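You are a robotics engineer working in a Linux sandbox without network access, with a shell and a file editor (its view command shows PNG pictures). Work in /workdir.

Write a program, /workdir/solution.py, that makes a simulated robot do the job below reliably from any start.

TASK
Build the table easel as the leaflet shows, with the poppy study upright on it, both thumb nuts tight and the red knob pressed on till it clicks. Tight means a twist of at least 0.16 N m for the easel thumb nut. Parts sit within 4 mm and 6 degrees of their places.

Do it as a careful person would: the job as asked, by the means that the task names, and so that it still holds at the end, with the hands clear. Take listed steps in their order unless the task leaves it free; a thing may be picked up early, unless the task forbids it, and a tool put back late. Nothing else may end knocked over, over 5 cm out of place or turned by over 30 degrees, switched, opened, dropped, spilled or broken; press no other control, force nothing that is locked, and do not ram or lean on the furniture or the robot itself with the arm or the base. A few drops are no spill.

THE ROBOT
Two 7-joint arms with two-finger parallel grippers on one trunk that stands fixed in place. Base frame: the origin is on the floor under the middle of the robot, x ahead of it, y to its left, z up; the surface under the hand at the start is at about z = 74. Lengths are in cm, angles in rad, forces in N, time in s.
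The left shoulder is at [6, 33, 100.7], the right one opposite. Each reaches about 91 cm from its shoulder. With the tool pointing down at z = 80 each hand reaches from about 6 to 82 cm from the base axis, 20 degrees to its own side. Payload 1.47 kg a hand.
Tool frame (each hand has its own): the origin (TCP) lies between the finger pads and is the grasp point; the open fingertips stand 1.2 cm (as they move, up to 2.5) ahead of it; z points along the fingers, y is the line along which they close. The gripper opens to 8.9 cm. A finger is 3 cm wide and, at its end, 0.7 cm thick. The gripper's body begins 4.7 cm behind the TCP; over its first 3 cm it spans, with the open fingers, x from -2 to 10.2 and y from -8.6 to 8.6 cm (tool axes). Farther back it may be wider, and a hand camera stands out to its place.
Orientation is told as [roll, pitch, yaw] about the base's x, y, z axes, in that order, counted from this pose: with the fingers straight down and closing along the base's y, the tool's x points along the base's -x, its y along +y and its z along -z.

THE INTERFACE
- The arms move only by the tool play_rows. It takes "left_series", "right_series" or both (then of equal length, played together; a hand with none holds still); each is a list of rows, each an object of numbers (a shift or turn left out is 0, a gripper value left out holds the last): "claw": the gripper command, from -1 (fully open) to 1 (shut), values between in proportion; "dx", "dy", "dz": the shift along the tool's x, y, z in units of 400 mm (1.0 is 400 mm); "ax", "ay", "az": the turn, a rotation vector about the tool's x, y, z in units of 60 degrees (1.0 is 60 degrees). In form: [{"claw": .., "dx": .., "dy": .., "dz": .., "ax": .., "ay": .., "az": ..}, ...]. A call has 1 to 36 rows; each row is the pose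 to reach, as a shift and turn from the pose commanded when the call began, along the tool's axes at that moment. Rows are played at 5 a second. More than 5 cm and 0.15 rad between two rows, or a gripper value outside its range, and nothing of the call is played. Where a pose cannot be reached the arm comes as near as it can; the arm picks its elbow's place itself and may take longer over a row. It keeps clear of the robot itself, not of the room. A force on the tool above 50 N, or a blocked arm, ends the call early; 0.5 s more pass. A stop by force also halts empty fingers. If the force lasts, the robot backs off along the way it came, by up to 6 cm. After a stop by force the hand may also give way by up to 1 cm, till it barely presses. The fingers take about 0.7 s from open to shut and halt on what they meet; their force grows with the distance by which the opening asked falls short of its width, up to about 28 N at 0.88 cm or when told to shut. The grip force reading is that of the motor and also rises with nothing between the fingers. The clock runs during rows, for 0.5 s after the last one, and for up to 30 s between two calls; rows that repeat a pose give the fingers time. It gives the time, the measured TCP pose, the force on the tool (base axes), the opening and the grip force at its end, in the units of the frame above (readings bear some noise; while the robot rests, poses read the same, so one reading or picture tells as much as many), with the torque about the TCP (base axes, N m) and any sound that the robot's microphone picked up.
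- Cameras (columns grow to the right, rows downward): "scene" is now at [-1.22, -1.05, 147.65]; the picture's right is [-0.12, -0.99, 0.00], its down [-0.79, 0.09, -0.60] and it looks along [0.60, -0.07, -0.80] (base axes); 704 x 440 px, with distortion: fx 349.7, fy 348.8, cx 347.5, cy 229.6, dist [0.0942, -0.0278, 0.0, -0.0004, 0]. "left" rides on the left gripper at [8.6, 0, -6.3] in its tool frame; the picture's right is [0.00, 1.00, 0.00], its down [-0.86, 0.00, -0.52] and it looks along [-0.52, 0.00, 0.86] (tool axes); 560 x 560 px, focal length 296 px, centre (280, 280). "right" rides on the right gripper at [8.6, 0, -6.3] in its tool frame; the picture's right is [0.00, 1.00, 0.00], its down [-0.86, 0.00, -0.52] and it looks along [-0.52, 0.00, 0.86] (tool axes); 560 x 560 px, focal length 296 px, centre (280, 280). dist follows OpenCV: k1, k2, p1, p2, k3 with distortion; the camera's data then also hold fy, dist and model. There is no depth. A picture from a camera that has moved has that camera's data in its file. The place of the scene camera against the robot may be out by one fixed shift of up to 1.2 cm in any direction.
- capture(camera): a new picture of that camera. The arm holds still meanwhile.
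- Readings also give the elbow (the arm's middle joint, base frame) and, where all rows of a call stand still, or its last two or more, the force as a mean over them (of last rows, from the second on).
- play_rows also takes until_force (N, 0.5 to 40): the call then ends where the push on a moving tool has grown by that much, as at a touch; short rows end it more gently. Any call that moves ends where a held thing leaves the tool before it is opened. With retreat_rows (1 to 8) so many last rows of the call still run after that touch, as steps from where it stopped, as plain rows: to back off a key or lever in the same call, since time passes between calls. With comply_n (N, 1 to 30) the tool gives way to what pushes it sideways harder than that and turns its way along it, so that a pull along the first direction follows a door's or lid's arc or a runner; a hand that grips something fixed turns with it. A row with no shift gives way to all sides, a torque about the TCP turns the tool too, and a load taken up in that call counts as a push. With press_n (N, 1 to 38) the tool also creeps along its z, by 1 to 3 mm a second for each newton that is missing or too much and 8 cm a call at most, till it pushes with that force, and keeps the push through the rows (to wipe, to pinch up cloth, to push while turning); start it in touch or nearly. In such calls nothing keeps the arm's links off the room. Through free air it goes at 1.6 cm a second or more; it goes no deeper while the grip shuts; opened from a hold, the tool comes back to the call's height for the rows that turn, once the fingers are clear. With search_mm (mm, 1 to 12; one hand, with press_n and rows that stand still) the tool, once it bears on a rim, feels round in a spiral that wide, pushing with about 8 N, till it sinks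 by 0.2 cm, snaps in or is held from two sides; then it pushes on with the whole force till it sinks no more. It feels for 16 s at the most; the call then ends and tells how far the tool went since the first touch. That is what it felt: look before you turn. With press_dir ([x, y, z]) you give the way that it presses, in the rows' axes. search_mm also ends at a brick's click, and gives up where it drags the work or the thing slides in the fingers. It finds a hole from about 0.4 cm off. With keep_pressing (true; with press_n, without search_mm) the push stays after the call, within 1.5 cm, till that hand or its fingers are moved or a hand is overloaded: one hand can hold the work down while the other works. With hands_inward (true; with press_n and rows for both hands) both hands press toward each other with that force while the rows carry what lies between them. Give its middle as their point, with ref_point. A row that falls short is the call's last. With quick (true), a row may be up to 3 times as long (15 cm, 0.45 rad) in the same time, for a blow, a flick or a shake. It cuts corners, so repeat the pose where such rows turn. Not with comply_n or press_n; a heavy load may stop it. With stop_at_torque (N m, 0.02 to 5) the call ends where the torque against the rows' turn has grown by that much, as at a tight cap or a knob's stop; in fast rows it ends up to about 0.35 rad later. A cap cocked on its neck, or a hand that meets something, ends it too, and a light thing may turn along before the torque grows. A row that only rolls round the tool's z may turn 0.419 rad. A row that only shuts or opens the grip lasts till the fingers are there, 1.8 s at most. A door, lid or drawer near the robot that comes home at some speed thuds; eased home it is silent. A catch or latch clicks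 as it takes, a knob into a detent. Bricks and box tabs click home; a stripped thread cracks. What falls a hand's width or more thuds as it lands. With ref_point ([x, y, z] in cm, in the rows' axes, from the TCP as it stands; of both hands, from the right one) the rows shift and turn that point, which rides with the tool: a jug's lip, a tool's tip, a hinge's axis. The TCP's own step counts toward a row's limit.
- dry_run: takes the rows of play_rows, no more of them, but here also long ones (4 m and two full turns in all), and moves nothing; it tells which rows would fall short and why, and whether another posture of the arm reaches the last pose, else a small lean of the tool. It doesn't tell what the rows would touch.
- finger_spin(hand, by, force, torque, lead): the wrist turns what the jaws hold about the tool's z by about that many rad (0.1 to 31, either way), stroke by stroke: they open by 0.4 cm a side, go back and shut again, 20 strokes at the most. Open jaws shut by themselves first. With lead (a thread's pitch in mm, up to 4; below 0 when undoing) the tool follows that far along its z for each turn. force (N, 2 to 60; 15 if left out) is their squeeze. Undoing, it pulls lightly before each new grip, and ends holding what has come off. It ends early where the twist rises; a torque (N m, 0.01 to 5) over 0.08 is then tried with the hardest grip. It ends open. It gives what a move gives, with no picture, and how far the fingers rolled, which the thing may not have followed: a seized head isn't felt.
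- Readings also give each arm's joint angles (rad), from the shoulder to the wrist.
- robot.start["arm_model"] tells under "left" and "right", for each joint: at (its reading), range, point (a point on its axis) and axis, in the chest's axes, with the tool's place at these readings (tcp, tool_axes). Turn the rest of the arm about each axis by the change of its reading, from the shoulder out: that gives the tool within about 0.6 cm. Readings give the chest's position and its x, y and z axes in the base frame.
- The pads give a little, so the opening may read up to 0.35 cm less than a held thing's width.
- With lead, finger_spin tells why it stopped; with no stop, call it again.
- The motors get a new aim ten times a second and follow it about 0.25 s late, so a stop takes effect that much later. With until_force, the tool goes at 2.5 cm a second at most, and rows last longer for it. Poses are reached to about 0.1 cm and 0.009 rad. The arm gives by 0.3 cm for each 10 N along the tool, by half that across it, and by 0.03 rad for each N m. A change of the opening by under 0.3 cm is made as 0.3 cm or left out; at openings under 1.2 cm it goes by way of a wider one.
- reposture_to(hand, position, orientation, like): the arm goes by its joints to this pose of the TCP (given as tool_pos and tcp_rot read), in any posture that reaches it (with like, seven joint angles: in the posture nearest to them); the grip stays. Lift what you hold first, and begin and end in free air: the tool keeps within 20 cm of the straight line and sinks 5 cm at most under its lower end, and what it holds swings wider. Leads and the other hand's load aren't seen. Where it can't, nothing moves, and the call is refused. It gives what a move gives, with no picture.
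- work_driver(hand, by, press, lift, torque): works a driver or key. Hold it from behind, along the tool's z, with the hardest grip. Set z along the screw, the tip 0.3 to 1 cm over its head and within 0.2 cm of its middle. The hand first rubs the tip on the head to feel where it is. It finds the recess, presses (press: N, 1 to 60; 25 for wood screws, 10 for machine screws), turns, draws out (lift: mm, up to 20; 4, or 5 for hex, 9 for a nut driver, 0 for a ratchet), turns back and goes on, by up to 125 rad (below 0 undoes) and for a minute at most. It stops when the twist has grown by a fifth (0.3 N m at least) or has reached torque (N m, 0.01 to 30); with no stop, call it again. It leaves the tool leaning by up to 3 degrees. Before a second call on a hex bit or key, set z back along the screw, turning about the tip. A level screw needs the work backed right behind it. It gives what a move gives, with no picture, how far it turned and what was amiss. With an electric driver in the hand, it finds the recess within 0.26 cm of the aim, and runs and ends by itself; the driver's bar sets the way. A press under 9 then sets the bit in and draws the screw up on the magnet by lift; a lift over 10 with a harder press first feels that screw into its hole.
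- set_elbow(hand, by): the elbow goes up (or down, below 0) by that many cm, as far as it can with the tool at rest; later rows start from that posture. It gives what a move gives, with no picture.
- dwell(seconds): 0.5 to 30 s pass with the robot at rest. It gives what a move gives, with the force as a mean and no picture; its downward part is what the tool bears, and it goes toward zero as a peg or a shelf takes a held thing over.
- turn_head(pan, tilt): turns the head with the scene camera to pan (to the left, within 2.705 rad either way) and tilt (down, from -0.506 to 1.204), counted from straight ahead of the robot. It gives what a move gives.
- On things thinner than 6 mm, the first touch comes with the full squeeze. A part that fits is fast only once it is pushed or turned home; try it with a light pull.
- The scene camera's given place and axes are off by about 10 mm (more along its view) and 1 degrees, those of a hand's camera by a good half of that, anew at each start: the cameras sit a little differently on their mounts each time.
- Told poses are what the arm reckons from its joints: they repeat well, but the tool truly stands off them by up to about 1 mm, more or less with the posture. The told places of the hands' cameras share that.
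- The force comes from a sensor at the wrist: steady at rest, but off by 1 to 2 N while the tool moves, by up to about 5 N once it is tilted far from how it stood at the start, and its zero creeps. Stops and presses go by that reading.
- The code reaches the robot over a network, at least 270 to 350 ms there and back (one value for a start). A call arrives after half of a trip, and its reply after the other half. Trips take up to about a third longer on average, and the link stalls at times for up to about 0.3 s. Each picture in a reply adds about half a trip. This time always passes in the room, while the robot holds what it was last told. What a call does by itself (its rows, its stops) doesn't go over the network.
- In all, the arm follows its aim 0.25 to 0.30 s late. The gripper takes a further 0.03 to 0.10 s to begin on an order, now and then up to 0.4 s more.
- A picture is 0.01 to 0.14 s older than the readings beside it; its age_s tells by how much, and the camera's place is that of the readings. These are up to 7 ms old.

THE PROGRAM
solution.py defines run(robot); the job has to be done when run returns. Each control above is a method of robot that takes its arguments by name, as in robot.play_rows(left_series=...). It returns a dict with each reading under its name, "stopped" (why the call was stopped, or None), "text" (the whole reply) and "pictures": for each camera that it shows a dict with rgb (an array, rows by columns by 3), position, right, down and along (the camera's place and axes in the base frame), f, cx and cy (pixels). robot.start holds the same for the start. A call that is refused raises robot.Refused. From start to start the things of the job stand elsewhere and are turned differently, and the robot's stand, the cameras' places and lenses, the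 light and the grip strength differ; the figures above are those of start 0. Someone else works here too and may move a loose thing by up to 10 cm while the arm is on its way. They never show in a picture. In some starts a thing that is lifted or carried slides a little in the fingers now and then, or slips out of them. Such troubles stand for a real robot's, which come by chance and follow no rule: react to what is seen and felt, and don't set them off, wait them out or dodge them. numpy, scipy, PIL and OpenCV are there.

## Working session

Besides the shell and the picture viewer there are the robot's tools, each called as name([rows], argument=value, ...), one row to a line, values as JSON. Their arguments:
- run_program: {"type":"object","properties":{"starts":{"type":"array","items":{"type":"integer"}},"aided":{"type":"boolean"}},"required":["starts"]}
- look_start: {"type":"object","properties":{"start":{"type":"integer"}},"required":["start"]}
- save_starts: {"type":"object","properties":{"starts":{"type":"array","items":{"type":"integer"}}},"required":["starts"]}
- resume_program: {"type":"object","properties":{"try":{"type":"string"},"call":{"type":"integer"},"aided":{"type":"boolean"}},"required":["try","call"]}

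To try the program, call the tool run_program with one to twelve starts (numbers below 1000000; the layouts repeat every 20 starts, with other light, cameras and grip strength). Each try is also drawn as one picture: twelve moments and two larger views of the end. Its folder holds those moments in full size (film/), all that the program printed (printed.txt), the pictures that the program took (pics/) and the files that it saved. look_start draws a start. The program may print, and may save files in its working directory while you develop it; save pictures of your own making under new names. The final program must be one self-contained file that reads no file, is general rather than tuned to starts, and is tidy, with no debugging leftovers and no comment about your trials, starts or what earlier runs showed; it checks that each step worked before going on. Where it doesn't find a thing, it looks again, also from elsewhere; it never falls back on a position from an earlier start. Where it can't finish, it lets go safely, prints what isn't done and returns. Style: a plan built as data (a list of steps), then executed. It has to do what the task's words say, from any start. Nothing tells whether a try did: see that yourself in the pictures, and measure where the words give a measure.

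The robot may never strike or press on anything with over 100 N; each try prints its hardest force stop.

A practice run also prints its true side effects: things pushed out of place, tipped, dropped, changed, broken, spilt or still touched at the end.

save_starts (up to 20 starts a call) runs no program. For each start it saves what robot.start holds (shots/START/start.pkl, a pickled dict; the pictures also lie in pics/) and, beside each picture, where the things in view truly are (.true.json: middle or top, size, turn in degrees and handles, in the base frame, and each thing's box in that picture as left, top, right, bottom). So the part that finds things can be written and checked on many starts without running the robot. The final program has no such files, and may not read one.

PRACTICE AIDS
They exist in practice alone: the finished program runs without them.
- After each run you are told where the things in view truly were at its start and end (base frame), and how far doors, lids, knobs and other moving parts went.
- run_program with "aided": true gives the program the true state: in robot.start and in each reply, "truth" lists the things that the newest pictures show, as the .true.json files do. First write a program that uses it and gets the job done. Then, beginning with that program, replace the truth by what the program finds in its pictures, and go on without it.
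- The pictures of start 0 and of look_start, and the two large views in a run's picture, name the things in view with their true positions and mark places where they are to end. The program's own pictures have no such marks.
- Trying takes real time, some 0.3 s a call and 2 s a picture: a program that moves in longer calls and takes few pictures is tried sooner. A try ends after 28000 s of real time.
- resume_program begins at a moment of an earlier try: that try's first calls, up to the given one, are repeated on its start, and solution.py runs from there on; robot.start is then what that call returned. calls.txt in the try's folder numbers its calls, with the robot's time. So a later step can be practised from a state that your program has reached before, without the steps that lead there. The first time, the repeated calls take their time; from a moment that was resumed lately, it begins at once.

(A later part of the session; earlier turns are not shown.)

```bash
cd /workdir && cat src/j_build.py
```

```text
# ---------------------------------------------------------------------------- the plan

@dataclass(eq=False)
class Step:
    """One step of the leaflet.

    seat: the part's pose on the base. approach: where it comes from, in the base's axes.
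    gates: the holes or posts that it meets on the way, each as a list of (point on the part,
    name of an earlier step, point on that step's part). finish: the Builder method that brings it
    home through the last gate. way: its direction of travel, in its own axes. beyond: how far past
    its seat it is pushed to make sure that it bears; below 0 it is let go that much short of it.
    peek: a place beside the first gate from which the part hides nothing. otherwise: another way
    to the same end.
    """
    name: str
    kind: str
    seat: np.ndarray = None
    approach: tuple = ()
    gates: tuple = ()
    finish: str = "push_home"
    way: tuple = (0, 0, -1)
    beyond: float = 0.4
    peek: tuple = ()
    otherwise: "Step" = None


FOOT = 0.8           # height of the feet of everything that stands in the base
THREAD_PITCH = 1.0   # mm
NUT_TORQUE = 0.22    # N m, with a margin over the 0.16 that counts as tight
O = (0, 0, 0)
SIDES = (("right", 7.5), ("left", -7.5))


def pin_step(side, x, face, otherwise=None):
    """A pin that goes into an upright from the front (face -1) or from the back (face 1)."""
    return Step(f"{side} pin", "pin", shift(x, 2, FOOT + 5.6) @ HALF_TURN[face > 0],
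                (0, 6.4 * face, 0), [[((0, 2.6, 0), f"{side} upright", (0, 0.8 * face, 5.63))]],
                way=(0, 1, 0), beyond=0, otherwise=otherwise)


PLAN = [
    Step("base", "base"),
    *(Step(f"{side} upright", "upright", shift(x, 2, FOOT), (0, 0, 5.2),
           [[(O, "base", (x, 2, 2.8))]]) for side, x in SIDES),
    *(Step(f"{side} brace", "brace", shift(x, 4.825, FOOT), (0, 1.8, 5),
           [[((0, 0.225, 0), "base", (x, 5.05, 2.8))]]) for side, x in SIDES),
    *(pin_step(side, x, -1, pin_step(side, x, 1)) for side, x in SIDES),
    Step("ledge", "ledge", shift(0, 1.05, FOOT + 6), (0, 0, 16),
         [[((x, 0.95, 0), f"{side} upright", (0, 0, 17.3)) for side, x in SIDES]],
         beyond=-1.5, peek=(0, -3.5, 3.6)),
    Step("mast", "mast", shift(0, 2, FOOT), (0, 0, 10.7),
         [[(O, "ledge", (0, 0.95, 1.4))], [(O, "base", (0, 2, 2.8))]]),
    Step("cross rail", "rail", shift(0, 2, FOOT + 17.3), (0, 0, 9.3),
         [[(O, "mast", (0, 0, 23.6))],
          [((x, 0, 0), f"{side} upright", (0, 0, 19.7)) for side, x in SIDES]], peek=(0, -3, 2)),
    *(Step(f"{side} washer", "washer", shift(x, 2, FOOT + 18.5), (0, 0, 4),
           [[(O, f"{side} upright", (0, 0, 19.7))]], beyond=-0.3) for side, x in SIDES),
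    *(Step(f"{side} thumb nut", "nut", shift(x, 2, FOOT + 18.8), (0, 0, 4),
           [[(O, f"{side} upright", (0, 0, 19.7))]], "screw_down") for side, x in SIDES),
    Step("poppy study", "study", shift(0, -0.62, FOOT + 7.42) @ turn(X, -0.08), (0, -2, 4),
         [[(O, "ledge", (0, -1.65, 2.2))]]),
    Step("top clamp", "clamp", shift(0, 1.5, FOOT + 20.5), (0, 0, 6.2),
         [[((0, 0.5, 0.6), "mast", (0, 0, 23.6))]]),
    Step("red knob", "knob", shift(0, 2, FOOT + 23.6), (0, 0, 3.6),
         [[(O, "mast", (0, 0, 24.4))]], "click_on"),
    Step("water pot", "pot", shift(-7, -5, FOOT), (0, -1, 5), [[(O, "base", (-7, -5, 2.8))]]),
    Step("brush beaker", "beaker", shift(7, -5, FOOT), (0, -1, 5), [[(O, "base", (7, -5, 2.8))]]),
]


# ---------------------------------------------------------------------------- building

def flat(x, y, yaw):
    """A pose on the table, or an array of them."""
    T = np.tile(SAME, np.shape(x) + (1, 1))
    T[..., :3, :3] = Rotation.from_rotvec(np.multiply.outer(yaw, Z)).as_matrix()
    T[..., 0, 3], T[..., 1, 3], T[..., 2, 3] = x, y, TABLE
    return T


class Thrust:
    """A held part on its way through a gate. Depths count from the gate's mouth."""
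    STANDOFF = -0.45
    INSIDE = 0.35

    def __init__(self, arm, at_gate, way):
        self.arm, self.at_gate, self.way = arm, at_gate, way

    def depth(self, tool=None):
        return ((self.arm.tool if tool is None else tool) - self.at_gate)[:3, 3] @ self.way

    def at(self, depth, line):
        """The tool's pose at a depth, on the line through another pose."""
        return pose((depth - self.depth(line)) * self.way) @ line

    def push(self, depth, force, step=0.1, line=None):
        """Goes on to a depth, on its own line or another, unless the push grows by force."""
        line = self.arm.aim if line is None else line
        self.arm.move(self.at(self.depth(), line), self.at(depth, line), step=step, until_force=force)
        LOG("pushed", round(self.depth(), 2), "of", round(depth, 2))
        return self.depth()

    def probe(self, depth, enough, force, radii, line, step=0.1):
        """Backs off and pushes again, on lines round the given one, till it gets deep enough."""
        side = unit(np.cross(self.way, (1, 2, 3)))
        for radius in radii:
            for angle in np.linspace(0, 2 * PI, int(45 * radius) + 1, endpoint=False):
                if self.depth() > enough:
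                    return
                self.arm.move(self.at(self.depth() - 0.3, self.arm.aim))
                self.push(depth, force, step, pose(radius * moved(turn(self.way, angle), side)) @ line)

    def enter(self, rubbing):
        """Gets the part in. If the rim stops it, it rubs or hops round till it finds the hole."""
        if 0.1 < self.push(0.6, 3, line=self.at_gate) < 0.5:
            self.push(0.7, 4)
        if rubbing and self.depth() < self.INSIDE:
            self.arm.press(self.way, 8, search_mm=3)
            LOG("felt", self.arm.tool[:3, 3] - self.at_gate[:3, 3])
        elif not rubbing:
            self.probe(0.6, self.INSIDE, 3, (0.12, 0.24), self.at_gate)
        return self.depth() > self.INSIDE

    def slide(self, depth, enough, force, step=0.1):
        """Pushes on to a depth, easing the part this way and that where it binds too soon."""
        for radius in (0, 0.07, 0.13):
            if radius:
                self.probe(depth, enough, force, [radius], self.arm.aim, step)
            elif self.depth() < depth - 0.05:
                self.push(depth, force, step)
        return self.depth() > enough - 0.3


class Builder(Handler):
    """Carries out the steps of the plan."""
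    WORK_ROOM = Boxes.of(((-16, -20, 0), (16, 14, 9)))

    def __init__(self, robot):
        super().__init__(robot, Scene())
        self.built = {}
        self.site = None

    # ---- the base is turned side-on to the robot, so that one hand has each of its faces

    def base_tracks(self, goals):
        """Ways for the base to the goals, as rows of (x, y, yaw), each with a cost."""
        T = self.scene.base.T
        start, share = np.r_[T[:2, 3], yaw_of(T)], np.linspace(0, 1, 9)[1:, None]
        for goal in goals:
            for dx, dy, turned in [(None, None, 0.5), (0, 5, 0), (0, -5, 0)] + list(
                    itertools.product((-8, -4), (-4, 0, 4), (0, 0.3))):
                via = (start + goal) / 2 if dx is None else start + (dx, dy, turned * (goal - start)[2])
                length = np.linalg.norm((via - start)[:2]) + np.linalg.norm((goal - via)[:2])
                yield (0.05 * length + 0.3 * (dx is not None),
                       np.vstack([start + share * (via - start), via + share * (goal - via)]))

    def best_tracks(self, goals):
        """For each goal the way that disturbs the fewest parts and no fixture, and its cost."""
        scene, base = self.scene, self.scene.base
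        costs, tracks = map(np.array, zip(*self.base_tracks(goals)))
        swept = base.shape.hull.at(flat(*tracks.reshape(-1, 3).T))
        for thing in scene.known([base] + scene.riders()):
            boxes = thing.shape.body.at(thing.T)
            now = base.shape.hull.at(base.T).clearance(boxes)[0]
            gaps = swept.clearance(boxes, 2).reshape(len(tracks), -1)
            costs += (gaps.min(1) < min(1.0, now - 0.2)) * (3 if thing in scene.movable() else 100)
        overhang = scene.near_edge - (swept.middle - swept.extent())[:, 0].reshape(len(tracks), -1)
        costs += 100 * (overhang[:, -1] > -0.5)
        best = costs.reshape(len(goals), -1).argmin(1) + np.arange(len(goals)) * len(costs) // len(goals)
        return tracks[best], costs[best]

    def rehearse(self, site):
        """How awkward the steps would be for the arms with the base at a site."""
        scene, base, costs = self.scene, flat(*site), []
        gone, built = scene.movable() + [scene.base], scene.base.shape.hull.at(base)
        for step in PLAN[1:]:
            gone = gone + scene.every(step.kind)
            costs.append(self.easiest(step, base, scene.boxes(gone) + built)[0])
            built += KINDS[step.kind].shape.hull.at(base @ step.seat)
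        LOG("rehearsed", site, round(sum(costs), 1), np.round(costs, 1))
        return sum(costs)

    def choose_site(self):
        """A place for the base at which the hands can do every step."""
        sites = np.array(list(itertools.product(np.arange(44, 60, 2.5), np.arange(-16, 9, 3.0),
                                                (-0.3, -0.15, 0, 0.15, 0.3))))
        costs = self.best_tracks(sites)[1]
        promise, tried = costs + (((sites - (51, -6, 0)) / (6, 7, 0.25)) ** 2).sum(1), []
        while promise.min() < 100 and len(tried) < (4 if min(tried, default=[50])[0] < 50 else 14):
            k = promise.argmin()
            tried.append((costs[k] + self.rehearse(sites[k]), k))
            promise += 4 * np.exp(-(((sites - sites[k]) / (3, 3.5, 0.18)) ** 2).sum(1))
        if not tried:
            raise Trouble("there is no room to turn the base")
        return sites[min(tried)[1]]

    def drag(self, track):
        """Drags the base along as much of the track as one grip allows."""
        base, options = self.scene.base, []
        obstacles = self.scene.room() + self.scene.boxes([base] + self.scene.riders())
        for stance in self.picks(base, self.wishes(base.kind)):
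            linkage, tools = stance.arm.linkage, track @ stance.grip.T
            hand = hand_boxes(stance.grip.width + 2 * stance.grip.play)
            gaps = hand.gaps(tools, obstacles)
            q, count = linkage.follow(stance.q[None], stance.T[None])[0], 0
            for tool, room in zip(tools, gaps):
                q, reached = linkage.follow(q, tool[None], 5)
                if (not reached[0] or room < 0.4 or linkage.strain(q)[0][0] > 2
                        or linkage.links(q).touch(obstacles, 1.5)):
                    break
                count += 1
            options.append((stance.cost - 5 * count / len(track), count, stance))
        _, count, stance = min([o for o in options if o[1]] or [(0, 0, None)], key=lambda o: o[0])
        if not count:
            raise Trouble("no hand can get at the base")
        arm = stance.arm
        swept = hand_boxes(WIDE_OPEN).at(track[:count] @ stance.grip.T)
        if self.other(arm).boxes().touch(swept.grown(12)):
            self.retire(self.other(arm))
        if self.grasp(base, stance):
            LOG("drag", count, "of", len(track))
            try:
                lifted = [pose(0.12 * Z) @ T @ inv(base.local) for T in track[:count]]
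                arm.play(arm.path(pose(0.12 * Z) @ arm.aim, *lifted, step=1.8)
                         + [pose(-0.12 * Z) @ lifted[-1]])
            finally:
                T = arm.tool @ inv(stance.grip.T)
                base.set(flat(*T[:2, 3], yaw_of(T)))
                self.let_go(arm)
            arm.move(pose(base.LIFT / 2) @ arm.aim)
            self.spread(arm)
            if not self.scene.confirms(self.look(arm), base):
                self.relocate(base, base.T[:3, 3])

    def place_base(self):
        """Brings the base to its site, or back there if it has strayed far."""
        base = self.scene.base
        if self.site is None:
            self.site = self.choose_site()
            self.work_room = self.WORK_ROOM.at(flat(*self.site))
        for _ in range(7):
            if (gap(base.T, flat(*self.site)) < np.array((3, 0.2) if self.built else (1.2, 0.08))).all():
                base.seat, self.built["base"] = SAME, base
                return
            for arm in self.arms:
                self.empty_hand(arm)
            tracks, costs = self.best_tracks([self.site])
            LOG("base track", costs[0], tracks[0][[7, 15]])
            if costs[0] > 100:
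                self.site = None
                raise Trouble("the base's way is blocked")
            self.clear(base.shape.hull.grown(0.75).at(flat(*tracks[0].T)))
            self.drag(flat(*tracks[0].T))
        raise Trouble("the base could not be turned")

    # ---- fetching a part

    def seatings(self, step, wishes, base, things):
        """Stances for putting a part in its place. An arm that reaches round to the other arm's
        side of the easel leaves that little room to watch from."""
        seat = base @ step.seat @ pose(min(step.beyond, 0) * np.array(step.way))
        found = self.stances(wishes, [seat @ T for T in KINDS[step.kind].turns],
                             base[:3, :3] @ step.approach, things)
        for s in found:
            wrist = moved(s.T, -22 * Z) - seat[:3, 3]
            s.cost += 0.15 * max(-wrist[1] * np.sign(s.arm.linkage.shoulder[1]), 0)
        return sorted(found, key=lambda stance: stance.cost)

    def easiest(self, step, base, things):
        """How awkward a step is, and the way of doing it that is least so. What comes from a
        holder has to go in as it is taken."""
        kind, options = KINDS[step.kind], []
        wishes = self.wishes(kind, SPARE)
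        if self.scene.slots(kind):
            wishes = {(s.arm, s.grip) for thing in self.scene.loose() if thing.kind is kind
                      for s in self.picks(thing, wishes)} or wishes
        for way in filter(None, (step, step.otherwise)):
            found = self.seatings(way, wishes, base, things)
            options.append((found[0].cost + (way is not step) if found else 50, way))
        return min(options, key=lambda option: option[0])

    def fetch(self, step):
        """Gets the step's part into a hand so that it can be put in place; gives that stance."""
        scene, kind = self.scene, KINDS[step.kind]
        fitting = self.wishes(kind, SPARE)

        def seatings(wishes, without):
            return self.seatings(step, wishes, scene.base.T, scene.boxes(without))

        for _ in range(9):
            for arm in self.arms:
                if arm.load and arm.load.kind is kind and arm.grip.cost < SPARE:
                    held = self.held(arm)
                    as_meant = (gap(held.T, arm.grip.T) < np.array([0.45, 0.1])).all()
                    for grip in [held] + [arm.grip] * bool(as_meant):
                        for stance in seatings([(arm, grip)], [arm.load]):
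                            return stance
                self.empty_hand(arm)
            things = [t for t in scene.loose() if t.kind is kind]
            things = [t for t in things if not t.level] or things
            finals = {(s.arm, s.grip): s.cost for s in seatings(fitting, things[:1])[::-1]}
            if not finals:
                blocked = seatings(fitting, scene.movable())
                if not blocked:
                    raise Trouble("no hand reaches the place")
                self.clear(blocked[0].sweep().grown(1.2))
                continue
            options = [(s.cost + finals[s.arm, s.grip], thing, s)
                       for thing in things for s in self.picks(thing, finals)]
            if options:
                self.take(*min(options, key=lambda option: option[0])[1:])
            else:
                LOG("relay", kind.name)
                self.shift_thing(things[0], finals)
        raise Trouble(f"no {kind.name} could be taken up in a way that serves")

    # ---- lining it up by sight

    def gate_pose(self, step, gate):
        """The pose in which the part just meets a gate: square to the base, or to two posts."""
        hosts = [self.built[name].T for _, name, _ in gate]
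        own = np.array([point for point, _, _ in gate], float)
        theirs = np.array([moved(T, point) for T, (_, _, point) in zip(hosts, gate)])
        axes = (self.scene.base.T @ step.seat)[:3, :3]
        if len(gate) > 1:
            up = unit(np.mean(hosts, 0)[:3, 2])
            back = unit(np.cross(up, theirs[0] - theirs[1]))
            axes = np.column_stack([np.cross(back, up), back, up])
        return pose(theirs.mean(0) - axes @ own.mean(0), axes)

    def hosts(self, gate):
        return list({self.built[name]: None for name in [n for _, n, _ in gate] + ["base"]})

    def blindness(self, tools, subjects, points, way):
        """How far, in cm, cameras on hands at these poses leave the part's place against its
        hosts in doubt, across its way. Subjects are (shape, pose), the part first."""
        fixed = Boxes.join(shape.core.at(T) for shape, T in subjects) + self.scene.boxes(
            [arm.load for arm in self.arms if arm.load], "core")
        hands = Boxes.join(hand_boxes(opening).at(tool)[:-3] for tool, opening in tools)
        total = np.tile(np.eye(3) / 0.3 ** 2, (len(points), 1, 1))
        for tool, _ in tools:
            camera = tool @ CAMERA
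            eye, known = camera[:3, 3], np.tile(np.eye(3), (2, len(points), 1, 1))
            for k, (shape, T) in enumerate(subjects):
                edge, tangents = shape.outline(moved(inv(T), eye), 0.03)
                edge, tangents = moved(T, edge), tangents @ T[:3, :3].T
                local = moved(inv(camera), edge)
                keep = (abs(local[:, :2]).max(1) < 0.85 * local[:, 2]) & ~(fixed + hands).hide(edge, eye)
                pull = unit(np.cross(tangents, edge - eye)) * 500 / np.linalg.norm(local, axis=1)[:, None]
                near = keep / (1 + (np.linalg.norm(edge - points[:, None], axis=2) / 3.5) ** 2)
                known[min(k, 1)] += np.einsum("pn,ni,nj->pij", near, pull, pull)
            total += np.linalg.inv(np.linalg.inv(known).sum(0))
        across = np.eye(3) - 0.9 * np.outer(way, way)
        return np.sqrt(np.einsum("ij,pji->p", across, np.linalg.inv(total)).max())

    def watch(self, step, gate, stance):
        """Brings the free hand's camera to where it best sees the part meet the gate."""
        arm, watcher = stance.arm, self.other(stance.arm)
        meeting = self.gate_pose(step, gate)
        way = meeting[:3, :3] @ step.way
        part = pose(Thrust.STANDOFF * way) @ meeting
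        holder = part @ arm.load.kind.turns[stance.tag] @ inv(arm.load.local)
        points = moved(meeting, [point for point, _, _ in gate])
        subjects = [(arm.load.shape, part)] + [(host.shape, host.T) for host in self.hosts(gate)]
        taken = stance.sweep() + arm.boxes() + arm.load.shape.hull.at(part)
        spread = np.ptp(points, axis=0).max()

        def flaw(tool):
            return 40 * self.blindness([(holder, arm.opening), (tool, WIDE_OPEN)], subjects, points, way)

        if not self.take_viewpoint(watcher, points.mean(0), taken, flaw,
                                   reach=(14 + spread / 4, 24 + spread / 4)):
            self.retire(watcher)

    def line_up(self, step, gate, stance):
        """Brings the part to just before a gate and gives its thrust through that."""
        arm, thing, earlier = stance.arm, stance.arm.load, []
        own, spin = [point for point, _, _ in gate], inv(thing.kind.turns[stance.tag])
        if step.peek and gate is step.gates[0]:
            goal = self.gate_pose(step, gate) @ pose(step.peek) @ inv(thing.T @ spin) @ arm.tool
            arm.move(pose(max(goal[2, 3] - arm.aim[2, 3], 0) * Z) @ arm.aim, goal, step=2)
        for attempt in range(7):
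            seen = self.check_load(arm, *self.hosts(gate), earlier=earlier)
            earlier = earlier or seen
            meeting, part = self.gate_pose(step, gate), thing.T @ spin
            thrust = Thrust(arm, meeting @ inv(part) @ arm.tool, meeting[:3, :3] @ step.way)
            off = moved(inv(meeting) @ part, own) - own
            aside = np.linalg.norm(np.cross(off, step.way), axis=1).max()
            LOG("line up", off.round(3).tolist(), to_twist(inv(meeting) @ part)[3:])
            if (aside < 0.11 + 0.02 * attempt and abs(thrust.depth() - thrust.STANDOFF) < 0.3
                    and gap(meeting, part)[1] < 0.025 + 0.005 * attempt):
                return thrust
            if thrust.depth() > thrust.STANDOFF + 0.2:
                thrust.push(thrust.STANDOFF, 8, 0.5)
            thrust.push(thrust.STANDOFF, 6, 0.5, thrust.at_gate)
        raise Trouble(f"the {step.kind} cannot be lined up")

    # ---- bringing it home by feel

    def enter(self, step, gate, stance):
        """Gets the part into a gate and gives its thrust. Rubbing suits the firm base; the other
        parts stand loose and would be dragged along by it."""
        for attempt in range(3):
            thrust = self.line_up(step, gate, stance)
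            if thrust.enter((gate[0][1] == "base") != (attempt == 1) and step.way[2] != 0):
                return thrust
            thrust.push(thrust.STANDOFF, 10, 0.3)
        raise Trouble(f"the {step.kind} does not go in")

    def push_home(self, step, stance):
        """Slides the part through its last gate to its seat."""
        point, name, host_point = step.gates[-1][0]
        travel = moved(step.seat, point) - moved(self.built[name].seat, host_point)
        home = travel @ step.seat[:3, :3] @ step.way + min(step.beyond, 0)
        thrust = self.enter(step, step.gates[-1], stance)
        if not ((home < thrust.depth() + 0.9 or thrust.slide(home - 0.5, home - 0.7, 5, 0.35))
                and thrust.slide(home + max(step.beyond, 0), home - 0.25, 4)):
            raise Trouble(f"the {step.kind} is stuck on its way")
        LOG("left", home - thrust.depth())

    def screw_down(self, step, stance):
        """Sets the nut on its stud and turns it till it is tight."""
        arm, nut = stance.arm, stance.arm.load
        thrust = self.line_up(step, step.gates[-1], stance)
        thrust.push(0.7, 3, line=thrust.at_gate)
        for _ in range(4):
            arm.command("finger_spin", hand=arm.side, by=31, lead=THREAD_PITCH, torque=NUT_TORQUE)
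            arm.aim = arm.tool
            LOG("SPIN", arm.tool[:3, 3], arm.reply.get("fingers rolled"), arm.reply.get("strokes"), arm.reply.get("heard"))
            if "torque asked for" in (arm.reply["stopped"] or ""):
                return
        nut.set(step.seat, self.scene.base, step.seat)
        self.let_go(arm)
        if self.examine(step, nut):
            raise Impasse("the nut does not get tight")
        raise Trouble("the nut did not catch on its thread")

    def click_on(self, step, stance):
        """Presses the knob on, harder each time, till it is heard to click."""
        thrust = self.enter(step, step.gates[-1], stance)
        for force in (20, 30, 38):
            thrust.push(2.5, force, 0.15)
            LOG("CLICK", stance.arm.tool[:3, 3], stance.arm.force, stance.arm.reply.get("heard"))
            if any(word in str(stance.arm.reply.get("heard")) for word in ("click", "snap")):
                return
        raise Trouble("the knob does not click")

    def put_in(self, step):
        """Fetches the step's part, puts it in its place and lets go; gives the part."""
        if step.otherwise:
            step = self.easiest(step, self.scene.base.T, self.scene.boxes(self.scene.loose()))[1]
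        stance = self.fetch(step)
        arm, thing = stance.arm, stance.arm.load
        LOG("seating", arm.side, round(stance.cost, 2), step.approach)
        self.travel(arm, stance.hover, stance.q, stance.sweep())
        arm.engaged = True
        try:
            for gate in step.gates[:-1]:
                self.watch(step, gate, stance)
                self.enter(step, gate, stance).slide(1.2, 0.9, 4)
            self.watch(step, step.gates[-1], stance)
            getattr(self, step.finish)(step, stance)
        except Trouble as trouble:
            LOG("TROUBLE in put_in", trouble)
            if not arm.load:
                raise
            way = (self.scene.base.T @ step.seat)[:3, :3] @ step.way
            Thrust(arm, stance.hover, way).push(0, 15, 0.5)
            if self.still_holds(arm):
                raise
            finished = step.finish == "push_home"
        else:
            finished = True
        thing.set(step.seat, self.scene.base, step.seat)
        self.let_go(arm)
        self.spread(arm)
        if not self.examine(step, thing, finished):
            raise Trouble(f"the {step.kind} is not in its place")
        thing.seat, self.built[step.name] = step.seat, thing

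    # ---- checking, and starting afresh

    def still_holds(self, arm):
        arm.play([arm.aim] * 3, 0)
        return arm.holds()

    def inspect(self, arm, thing):
        """A picture of a built-in part from a good place, if the arm can get to one."""
        base, middle = self.scene.base, moved(thing.T, thing.kind.middle)
        subjects = [(thing.shape, thing.T), (base.shape, base.T)]

        def flaw(tool):
            sight = unit((tool @ CAMERA)[:3, 3] - middle) @ thing.T[:3, :3]
            facing = max([sight @ normal for _, _, normal in thing.shape.marks], default=1)
            return (40 * self.blindness([(tool, WIDE_OPEN)], subjects, middle[None], 0 * Z)
                    + 10 * (facing < 0.4))

        there = self.take_viewpoint(arm, middle, self.other(arm).boxes(), flaw)
        return self.look(arm) if there else []

    def examine(self, step, thing, finished=True):
        """Tells whether a part that was let go at its seat sits there. If not, it counts as loose:
        where it was seen or, if it was not seen, in an unknown place."""
        scene, views, helpers = self.scene, self.look(*self.arms), list(self.arms)
        while True:
            seen = scene.measure(views, [thing, scene.base])[0]
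            share, home = support(seen), thing.kind.like(thing.local, step.seat, 0.4, 0.15)
            LOG("seated", step.name, to_twist(inv(step.seat) @ thing.local), "share", share, marked(seen), home)
            if share > 0.75 and home or not helpers:
                break
            thing.guess.T = thing.guess.nominal
            views += self.inspect(helpers.pop(), thing)
        if share < 0.4 or share < 0.75 and marked(seen) < 0.3:
            thing.guess, thing.carrier = None, None
            return False
        if share < 0.65:
            thing.guess.T, home = thing.guess.nominal, True
        if not (home and finished):
            way = (scene.base.T @ step.seat)[:3, :3] @ step.way
            thing.set(thing.T, level=False)
            thing.exit = way * min(scene.base.T[:3, :3] @ step.approach @ way, -6)
        return home and finished

    def recover(self):
        """Backs both hands off and finds out where things are after a mishap."""
        scene, near = self.scene, self.scene.base.T[:3, 3]
        for arm in self.arms:
            if arm.load and not self.still_holds(arm):
                arm.load.guess, arm.load.carrier, arm.load, near = None, None, None, arm.tool[:3, 3]
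            arm.engaged = False
            self.withdraw(arm, 1.5)
            self.spread(arm)
        views = self.look(*self.arms)
        if in_view(scene.sightings(scene.base, views)) and not scene.confirms(views, scene.base):
            self.relocate(scene.base, scene.base.T[:3, 3])
        for thing in scene.things:
            if not thing.guess:
                self.relocate(thing, near)

    def do(self, step):
        """Carries out a step, starting it afresh after a mishap."""
        for attempt in range(5):
            try:
                if attempt:
                    self.recover()
                self.place_base()
                if step.name not in self.built:
                    self.put_in(step)
                return
            except Trouble as trouble:
                LOG("TROUBLE", trouble)
                reason = str(trouble)
        raise Impasse(reason)

    def stand_down(self):
        """Sets down what the hands still hold and takes them clear of the work."""
        for action, arm in itertools.product((self.empty_hand, self.retire), self.arms):
            arm.engaged = False
            with contextlib.suppress(Trouble):
                action(arm)


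def run(robot):
    builder = Builder(robot)
    try:
        builder.take_stock()
        for step in PLAN:
            builder.do(step)
    except (Trouble, Impasse) as reason:
        print(f"Stopped: {reason}.")
    builder.stand_down()
    undone = [step.name for step in PLAN if step.name not in builder.built]
    print(f"Not done: {', '.join(undone)}." if undone else "The easel is built.")
```

```bash
cd /workdir && cat src/i_handle.py
```

```text
# ---------------------------------------------------------------------------- handling parts

class Handler(Mover):
    """Finds loose parts, takes them up and sets them down."""
    ABOVE = pose(0.35 * Z)    # a part is planned to be set down so much higher than it will be
    work_room = Boxes()       # where parts are better not set down

    def look(self, *arms):
        return [arm.capture(self.other(arm)) for arm in arms]

    def overview(self, arm, spots):
        """Pictures from above; each spot is the camera's position and the hand's yaw and lean."""
        views = []
        for position, yaw, lean in spots:
            T = pose(axes=DOWN) @ turn(Z, yaw) @ turn(Y, lean)
            tools = np.array([shift(*(position - (T @ CAMERA)[:3, 3]))
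                              @ T @ turn(Z, slack) for slack in (0, 0.4, -0.4)])
            q, costs = self.postures(arm, tools, self.obstacles(arm))
            costs[arm.hand(WIDE_OPEN).gaps(tools, self.obstacles(arm)) < 2] = np.inf
            best = np.argmin(costs + (0, 1, 1))
            if costs[best] < np.inf and self.attempt_travel(arm, tools[best], q[best]):
                views += self.look(arm)
        return views

    def survey(self, aside=0.0):
        """Pictures of the whole table from both hands."""
        views = []
        for arm, y, side in zip(self.arms, (14, -30), (1, -1)):
            views += self.overview(arm, [((31, y + aside, 116), 0, 0.25),
                                         ((44, y - aside, 116), side * PI / 2, 0.25),
                                         ((60, y + aside, 116), PI, 0.54)])
        return views

    def views_round(self, point):
        """Pictures of a place on the table from three sides, by an empty hand."""
        arm = min(self.arms, key=lambda arm: 100 * bool(arm.load)
                  + np.linalg.norm(point + 4 * Y - arm.linkage.shoulder))
        tall = any(np.linalg.norm((t.T[:3, 3] - point)[:2]) < 25 for t in self.scene.riders())
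        height, out = 41 if tall else 32, (point - arm.linkage.shoulder) * (1, 1, 0)
        middle = arm.linkage.shoulder * (1, 1, 0) + unit(out) * np.clip(np.linalg.norm(out), 32, 58)
        bearing, spots = -np.arctan2(out[1], out[0]), []
        for swing, lean in ((PI, 0.54), (PI / 2, 0.3), (-PI / 2, 0.3)):
            side = (pose(axes=DOWN) @ turn(Z, bearing + swing))[:3, 0]
            spots.append((middle + (TABLE + height) * Z + side * (0.54 - lean) * height,
                          bearing + swing, lean))
        return self.overview(arm, spots)

    def take_stock(self):
        """Calibrates the cameras and finds everything, looking again for what is missing."""
        scene, views = self.scene, []
        for aside in (0, 9, -9):
            views += self.survey(aside)
            if not scene.base.guess and scene.calibrate(views):
                for arm in self.arms[::-1]:
                    x, y = scene.base.T[:2, 3]
                    views += self.overview(arm, [((min(x - 3, 62), y, 106), PI, 0.54)])
                scene.calibrate(views)
            if scene.base.guess:
                scene.chart_table(views)
                scene.take_stock(views, anyhow=aside < 0)
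                scene.refine(views)
                scene.chart_table(views)
            LOG("missing", [t.kind.name for t in scene.things if not t.guess])
            if len(scene.known()) == len(scene.things):
                return
        raise Trouble("not found: " + ", ".join(t.kind.name for t in scene.things if not t.guess))

    def relocate(self, thing, near):
        """Looks for a thing that is not where it was thought to be, and checks the others too."""
        scene, views = self.scene, self.look(*self.arms)
        for more, least in ((list, 0.8), (lambda: self.views_round(near), scene.SURE - 0.05),
                            (self.survey, 0.6), (lambda: self.survey(9), 0.5)):
            views += more()
            if scene.find(thing, views, anyhow=more is not list, least=least):
                LOG("found again:", thing.kind.name, thing.T[:3, 3], thing.T[2, :3], thing.level)
                return scene.review(views, [thing]) if more is not list else None
        raise Trouble(f"the {thing.kind.name} cannot be found")

    # ---- taking up

    def wishes(self, kind, below=np.inf):
        """The pairs of arm and grip for a kind of part, with their costs, up to some cost."""
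        return {(arm, grip): grip.cost
                for arm in self.arms for grip in kind.grips if grip.cost < below}

    def picks(self, thing, wishes):
        """Stances for taking a thing where it is; a grip that has failed on it costs more."""
        parts = [thing.T @ T for T in thing.kind.turns]
        found = self.stances(wishes, parts, thing.exit, self.scene.boxes([thing]))
        for stance in found:
            stance.cost += thing.misses[stance.arm, stance.grip]
        return sorted(found, key=lambda stance: stance.cost)

    def grasp(self, thing, stance):
        """Closes the hand on a thing. If a look shows it elsewhere, it is only found again."""
        arm, grip = stance.arm, stance.grip
        opening = grip.width + 2 * grip.play
        LOG("grasp", thing.kind.name, arm.side, thing.kind.grips.index(grip), round(stance.cost, 2), stance.T[:3, 3])
        self.travel(arm, stance.hover, stance.q, stance.sweep(), opening)
        if not self.scene.confirms(self.look(arm), thing) and not thing.carrier:
            self.relocate(thing, thing.T[:3, 3])
            return False
        part = thing.T @ thing.kind.turns[stance.tag]
        if thing.kind.axis is not None:
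            part = pose(part[:3, 3], aligned(stance.T @ inv(grip.T), part, thing.kind.axis))
        goal = part @ grip.T
        LOG("off by", gap(goal, stance.T))
        if (gap(goal, stance.T) > np.array([1.0, 0.2])).any():
            return False
        way = stance.hover[:3, 3] - stance.T[:3, 3]
        sides = hand_boxes(opening + 2).at(along(goal, way, [0.35, 0.6]))
        near = 1 if sides.touch(self.scene.boxes([thing]), 0.5) or not thing.level else 0.6
        arm.move(pose(near * way) @ goal, opening=opening)
        if arm.move(goal, step=0.5, until_force=5) and self.still_there(arm, thing):
            arm.set_fingers(0)
            if -0.5 < arm.opening - grip.width < 0.3:
                thing.set(inv(arm.tool) @ part, arm, shift(0, 0, finger_reach(grip.width) - 0.7))
                arm.load, arm.grip = thing, grip
                return True
            arm.set_fingers(opening)
        LOG("missed")
        thing.misses[arm, grip] += 1
        arm.move(pose(way) @ goal)
        if thing.misses.total() % 2 == 0 and not thing.carrier:
            self.scene.find(thing, self.views_round(thing.T[:3, 3]), True, 0.6)
        return False

    def still_there(self, arm, thing):
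        """Whether a last look from between the open fingers leaves no doubt about the thing."""
        seen, nudge = self.scene.sightings(thing, self.look(arm)), Guess(cm=0.1, rad=0.01)
        seen[0].chain = seen[0].chain + [nudge]
        fit(seen, [nudge])
        LOG("still there", len(seen[0]), support(seen), SHOW([seen[0].view], seen))
        return len(seen[0]) < 40 or support(seen) > 0.45

    def take(self, thing, stance):
        """Grasps and lifts a thing, and sees how it sits in the fingers."""
        arm, way = stance.arm, thing.exit
        if not self.grasp(thing, stance):
            return False
        arm.move(pose(unit(way)) @ arm.aim, pose(way) @ arm.aim)
        self.check_load(arm)
        return True

    def check_load(self, arm, *others, earlier=()):
        """Measures the held thing anew, with any things that it is to meet; gives the sightings
        of those."""
        if not arm.holds():
            raise Trouble(f"the {arm.load.kind.name} is no longer in the fingers")
        views = self.look(arm, self.other(arm)) if others else self.look(arm)
        _, *seen = self.scene.measure(views, [arm.load, *others], earlier)
        guess = arm.load.guess
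        LOG("in hand", to_twist(inv(guess.nominal) @ guess.T))
        if (gap(guess.nominal, guess.T) > np.array([0.25, 0.04])).any():
            guess.settle((1, 0, 1, 0, 1, 0))
        for thing, sightings in zip(others, seen):
            if in_view(sightings) and support(sightings) < 0.45:
                raise Trouble(f"the {thing.kind.name} is not where it was")
        return sum(seen, [])

    # ---- setting down

    def held(self, arm):
        """The grip that the hand has on its load, as last seen."""
        return Grip(inv(arm.load.local), arm.grip.width, 0, arm.grip.play)

    def let_go(self, arm):
        arm.load, arm.engaged = None, False
        arm.set_fingers(min(arm.grip.width + 2 * arm.grip.play, WIDE_OPEN))
        self.withdraw(arm, 1.5)

    def set_down(self, arm, stance):
        """Carries the load to a stance over the table and leaves it there."""
        thing = arm.load
        self.travel(arm, stance.hover, stance.q, stance.sweep())
        part = inv(self.ABOVE) @ stance.T @ inv(stance.grip.T)
        self.check_load(arm)
        goal = part @ inv(thing.local)
        arm.move(pose(0.7 * thing.LIFT) @ goal)
        if not arm.move(pose(0.8 * Z) @ goal, step=0.5, until_force=5):
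            raise Trouble(f"something is in the way of the {thing.kind.name}")
        arm.move(pose(-0.3 * Z) @ goal, step=0.12, until_force=2.5)
        thing.set(part)
        thing.misses.clear()
        self.let_go(arm)

    def spots(self, thing, keep_out):
        """Free places for a thing in holders and on the table, the likeliest to serve first."""
        scene, kind = self.scene, thing.kind
        x, y = np.mgrid[scene.near_edge + 3:78:3, -51:40:3].reshape(2, -1)
        points = np.column_stack([x, y, np.full(len(x), TABLE)])
        reach = np.min([np.linalg.norm((points - arm.linkage.shoulder)[:, :2], axis=1)
                        for arm in self.arms], 0)
        cost = 0.03 * np.linalg.norm(points - thing.T[:3, 3], axis=1) + ((reach - 46) / 14) ** 2
        yaws = np.arange(12) * PI / 6 if kind.axis is not Z else [0]
        places = np.array([pose(p) @ turn(Z, yaw) for p in points for yaw in yaws])
        poses, body = places @ kind.rests[0], kind.shape.body
        gaps = np.minimum(body.gaps(poses, scene.boxes([thing])), body.gaps(poses, keep_out) + 1.0)
        a, b, _ = abs(body.at(kind.rests[0]).corners()).max((0, 1)) + 2
        floor = np.mgrid[-a:a:int(2 * a) * 1j, -b:b:int(2 * b) * 1j, 0:1].reshape(3, -1)
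        cells = Chart.cells((places[:, :3, :3] @ floor + places[:, :3, 3:]).transpose(0, 2, 1))
        cells = np.clip(cells, 0, np.array(Chart.SIZE) - 1)
        free = scene.bare[cells[..., 0], cells[..., 1]].all(1) & (gaps > 1.3)
        cost = np.repeat(cost, len(yaws)) + 0.5 * (3 - gaps) + self.random.uniform(0, 0.6, len(poses))
        order = np.argsort(cost + 3 * (body.gaps(poses, self.work_room) < 0))
        others = [t.T[:3, 3] for t in scene.known([thing]) if t.kind is kind]
        slots = [T for T in scene.slots(kind) if all(np.linalg.norm(T[:3, 3] - p) > 1.5 for p in others)]
        return slots + list(poses[order[free[order]]])

    def putting(self, thing, nows, laters, keep_out):
        """A stance, if there is one, for setting a thing down with one of the wishes in nows, such
        that one of those in laters can take it up again."""
        spots, turns, things = self.spots(thing, keep_out), thing.kind.turns, self.scene.boxes([thing])
        size = 24 if len(turns) < 8 else 4
        for first in range(0, min(len(spots), 16 * size), size):
            parts = np.array([T @ spin for T in spots[first:first + size] for spin in turns])
            puts, again = self.stances(nows, self.ABOVE @ parts, thing.LIFT, things), {}
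            for s in self.stances(laters, parts, thing.LIFT, things)[::-1] if puts else []:
                again[s.tag // len(turns)] = s.cost + laters[s.arm, s.grip]
            options = [(s.cost + nows[s.arm, s.grip] + again[s.tag // len(turns)], s)
                       for s in puts if s.tag // len(turns) in again]
            if options:
                return min(options, key=lambda option: option[0])[1]
        return None

    def hand_over(self, arm):
        """Passes the load to the other hand, in the air and in a grip fit for building."""
        thing, taker, obstacles = arm.load, self.other(arm), self.obstacles(arm)
        holder = hand_boxes(arm.opening + 2 * arm.grip.play).at(along(SAME, -Z, (0, 3)))
        parts = [pose((40, 0, 116), R) @ pose(-thing.kind.middle)
                 for R in Rotation.from_quat(self.random.normal(size=(80, 4))).as_matrix()]
        tools, options = parts @ inv(thing.local), []
        q, costs = self.postures(arm, tools, obstacles)
        costs[arm.hand().gaps(tools, obstacles + self.trunk) < 3] = np.inf
        for grip, (tag, spin) in itertools.product(thing.kind.grips, enumerate(thing.kind.turns)):
            sweep = hand_boxes(grip.width + 2 * grip.play).at(spin @ along(grip.T, -grip.T[:3, 2], (0, 3, 7)))
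            if grip.cost < SPARE and len(options) < 300 and not sweep.at(thing.local).touch(holder, 0.3):
                goals = parts @ spin @ grip.T
                hovers = goals @ shift(0, 0, -7)
                postures, total = self.postures(taker, hovers, obstacles)
                total += costs + grip.cost
                total[sweep.gaps(parts, obstacles + self.trunk) < 2] = np.inf
                options += [(k, Stance(taker, grip, goals[k], hovers[k], postures[k], total[k], tag))
                            for k in np.flatnonzero(total < np.inf)]
        for k, stance in sorted(options, key=lambda option: option[1].cost):
            if not stance.sweep().touch(arm.linkage.links(q[k][None]), 2.5):
                LOG("hand over", thing.kind.name)
                self.travel(arm, tools[k], q[k])
                arm.engaged = True
                if not self.grasp(thing, stance):
                    break
                return self.let_go(arm)
        raise Trouble(f"the {thing.kind.name} can be neither set down nor handed over")

    def set_aside(self, arm, laters, keep_out=Boxes()):
        """Sets the load down where one of the wishes in laters, or else any, can take it again."""
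        thing = arm.load
        for holder in (arm, self.other(arm)):
            if holder is not arm:
                self.hand_over(arm)
            for wishes in (laters, self.wishes(thing.kind)):
                stance = self.putting(thing, {(holder, self.held(holder)): 0}, wishes, keep_out)
                if stance:
                    return self.set_down(holder, stance)
        raise Trouble(f"there is no free place for the {thing.kind.name}")

    def shift_thing(self, thing, laters, keep_out=Boxes()):
        """Moves a loose thing to a place from which one of the wishes in laters can take it."""
        for _ in range(5):
            picks = {(s.arm, s.grip): s for s in self.picks(thing, self.wishes(thing.kind))[::-1]}
            if not picks:
                raise Trouble(f"no hand can get at the {thing.kind.name}")
            nows = {wish: s.cost for wish, s in sorted(picks.items(), key=lambda p: p[1].cost)[:8]}
            put = self.putting(thing, nows, laters, keep_out)
            pick = picks[(put.arm, put.grip) if put else next(iter(nows))]
            if self.take(thing, pick):
                found = put and self.stances([(put.arm, self.held(put.arm))], put.T @ inv(put.grip.T),
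                                             thing.LIFT, self.scene.boxes([thing]))
                if found:
                    return self.set_down(pick.arm, found[0])
                return self.set_aside(pick.arm, laters, keep_out)
        raise Trouble(f"the {thing.kind.name} could not be taken up")

    def empty_hand(self, arm):
        if arm.load:
            self.set_aside(arm, self.wishes(arm.load.kind, 0.5))

    def clear(self, boxes):
        """Moves the loose parts that lie within the boxes to places outside them."""
        for thing in self.scene.movable():
            if thing.shape.hull.at(thing.T).touch(boxes):
                LOG("clearing", thing.kind.name)
                self.shift_thing(thing, self.wishes(thing.kind, 0.5), boxes.grown(0.5))
```

```bash
cd /workdir && sed -i 's/^rp.LOG=.*/rp.LOG=lambda *a: print(*a) if a[0]=="seated" else None/' x6.py && timeout 200 python3 x6.py 2>&1 | tail -20; python3 mk.py && python3 -c "import ast;ast.parse(open('solution.py').read())" && tail -5 solution.py && cp -r src src_019
```

```text
seated right upright [ 0.021  0.012 -0.028 -0.014 -0.     0.001] share 0.9770747593470982 0.5 True
right upright True False True
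seated left upright [-0.002 -0.002 -0.     0.003 -0.004  0.   ] share 0.9444444444444444 0.5 True
left upright True False True
seated right brace [-0.009  0.001  0.001 -0.001 -0.004  0.003] share 0.25 0.5 True
seated right brace [-0.009  0.001  0.001 -0.001 -0.004  0.003] share 0.25 0.5 True
seated right brace [-0.01   0.002  0.003 -0.002 -0.006  0.001] share 0.3333333333333333 0.5 True
right brace False True True
seated left brace [ 0.002  0.004  0.017 -0.005 -0.001 -0.002] share 0.8333333333333334 0.5 True
left brace True False True
seated right pin [ 0.002  0.011  0.048 -0.005 -0.    -0.006] share 0.8148148148148148 0.5 True
right pin True False True
seated left pin [-0.004 -0.001  0.006  0.001  0.     0.002] share 0.08333333333333333 0.5 True
seated left pin [-0.001 -0.001 -0.001 -0.    -0.     0.   ] share 0.08333333333333333 0.5 True
seated left pin [-0.006 -0.002  0.009  0.001  0.     0.002] share 0.08333333333333333 0.5 True
left pin False True True
        try: b.stand_down()
        except Exception as e: LOG("CRASH", traceback.format_exc()); print("crash:", repr(e))
    print("done up to", done, "t", robot.t, "wall", round(time.time() - robot.t0))
UNTIL=''
RESUME=''
```

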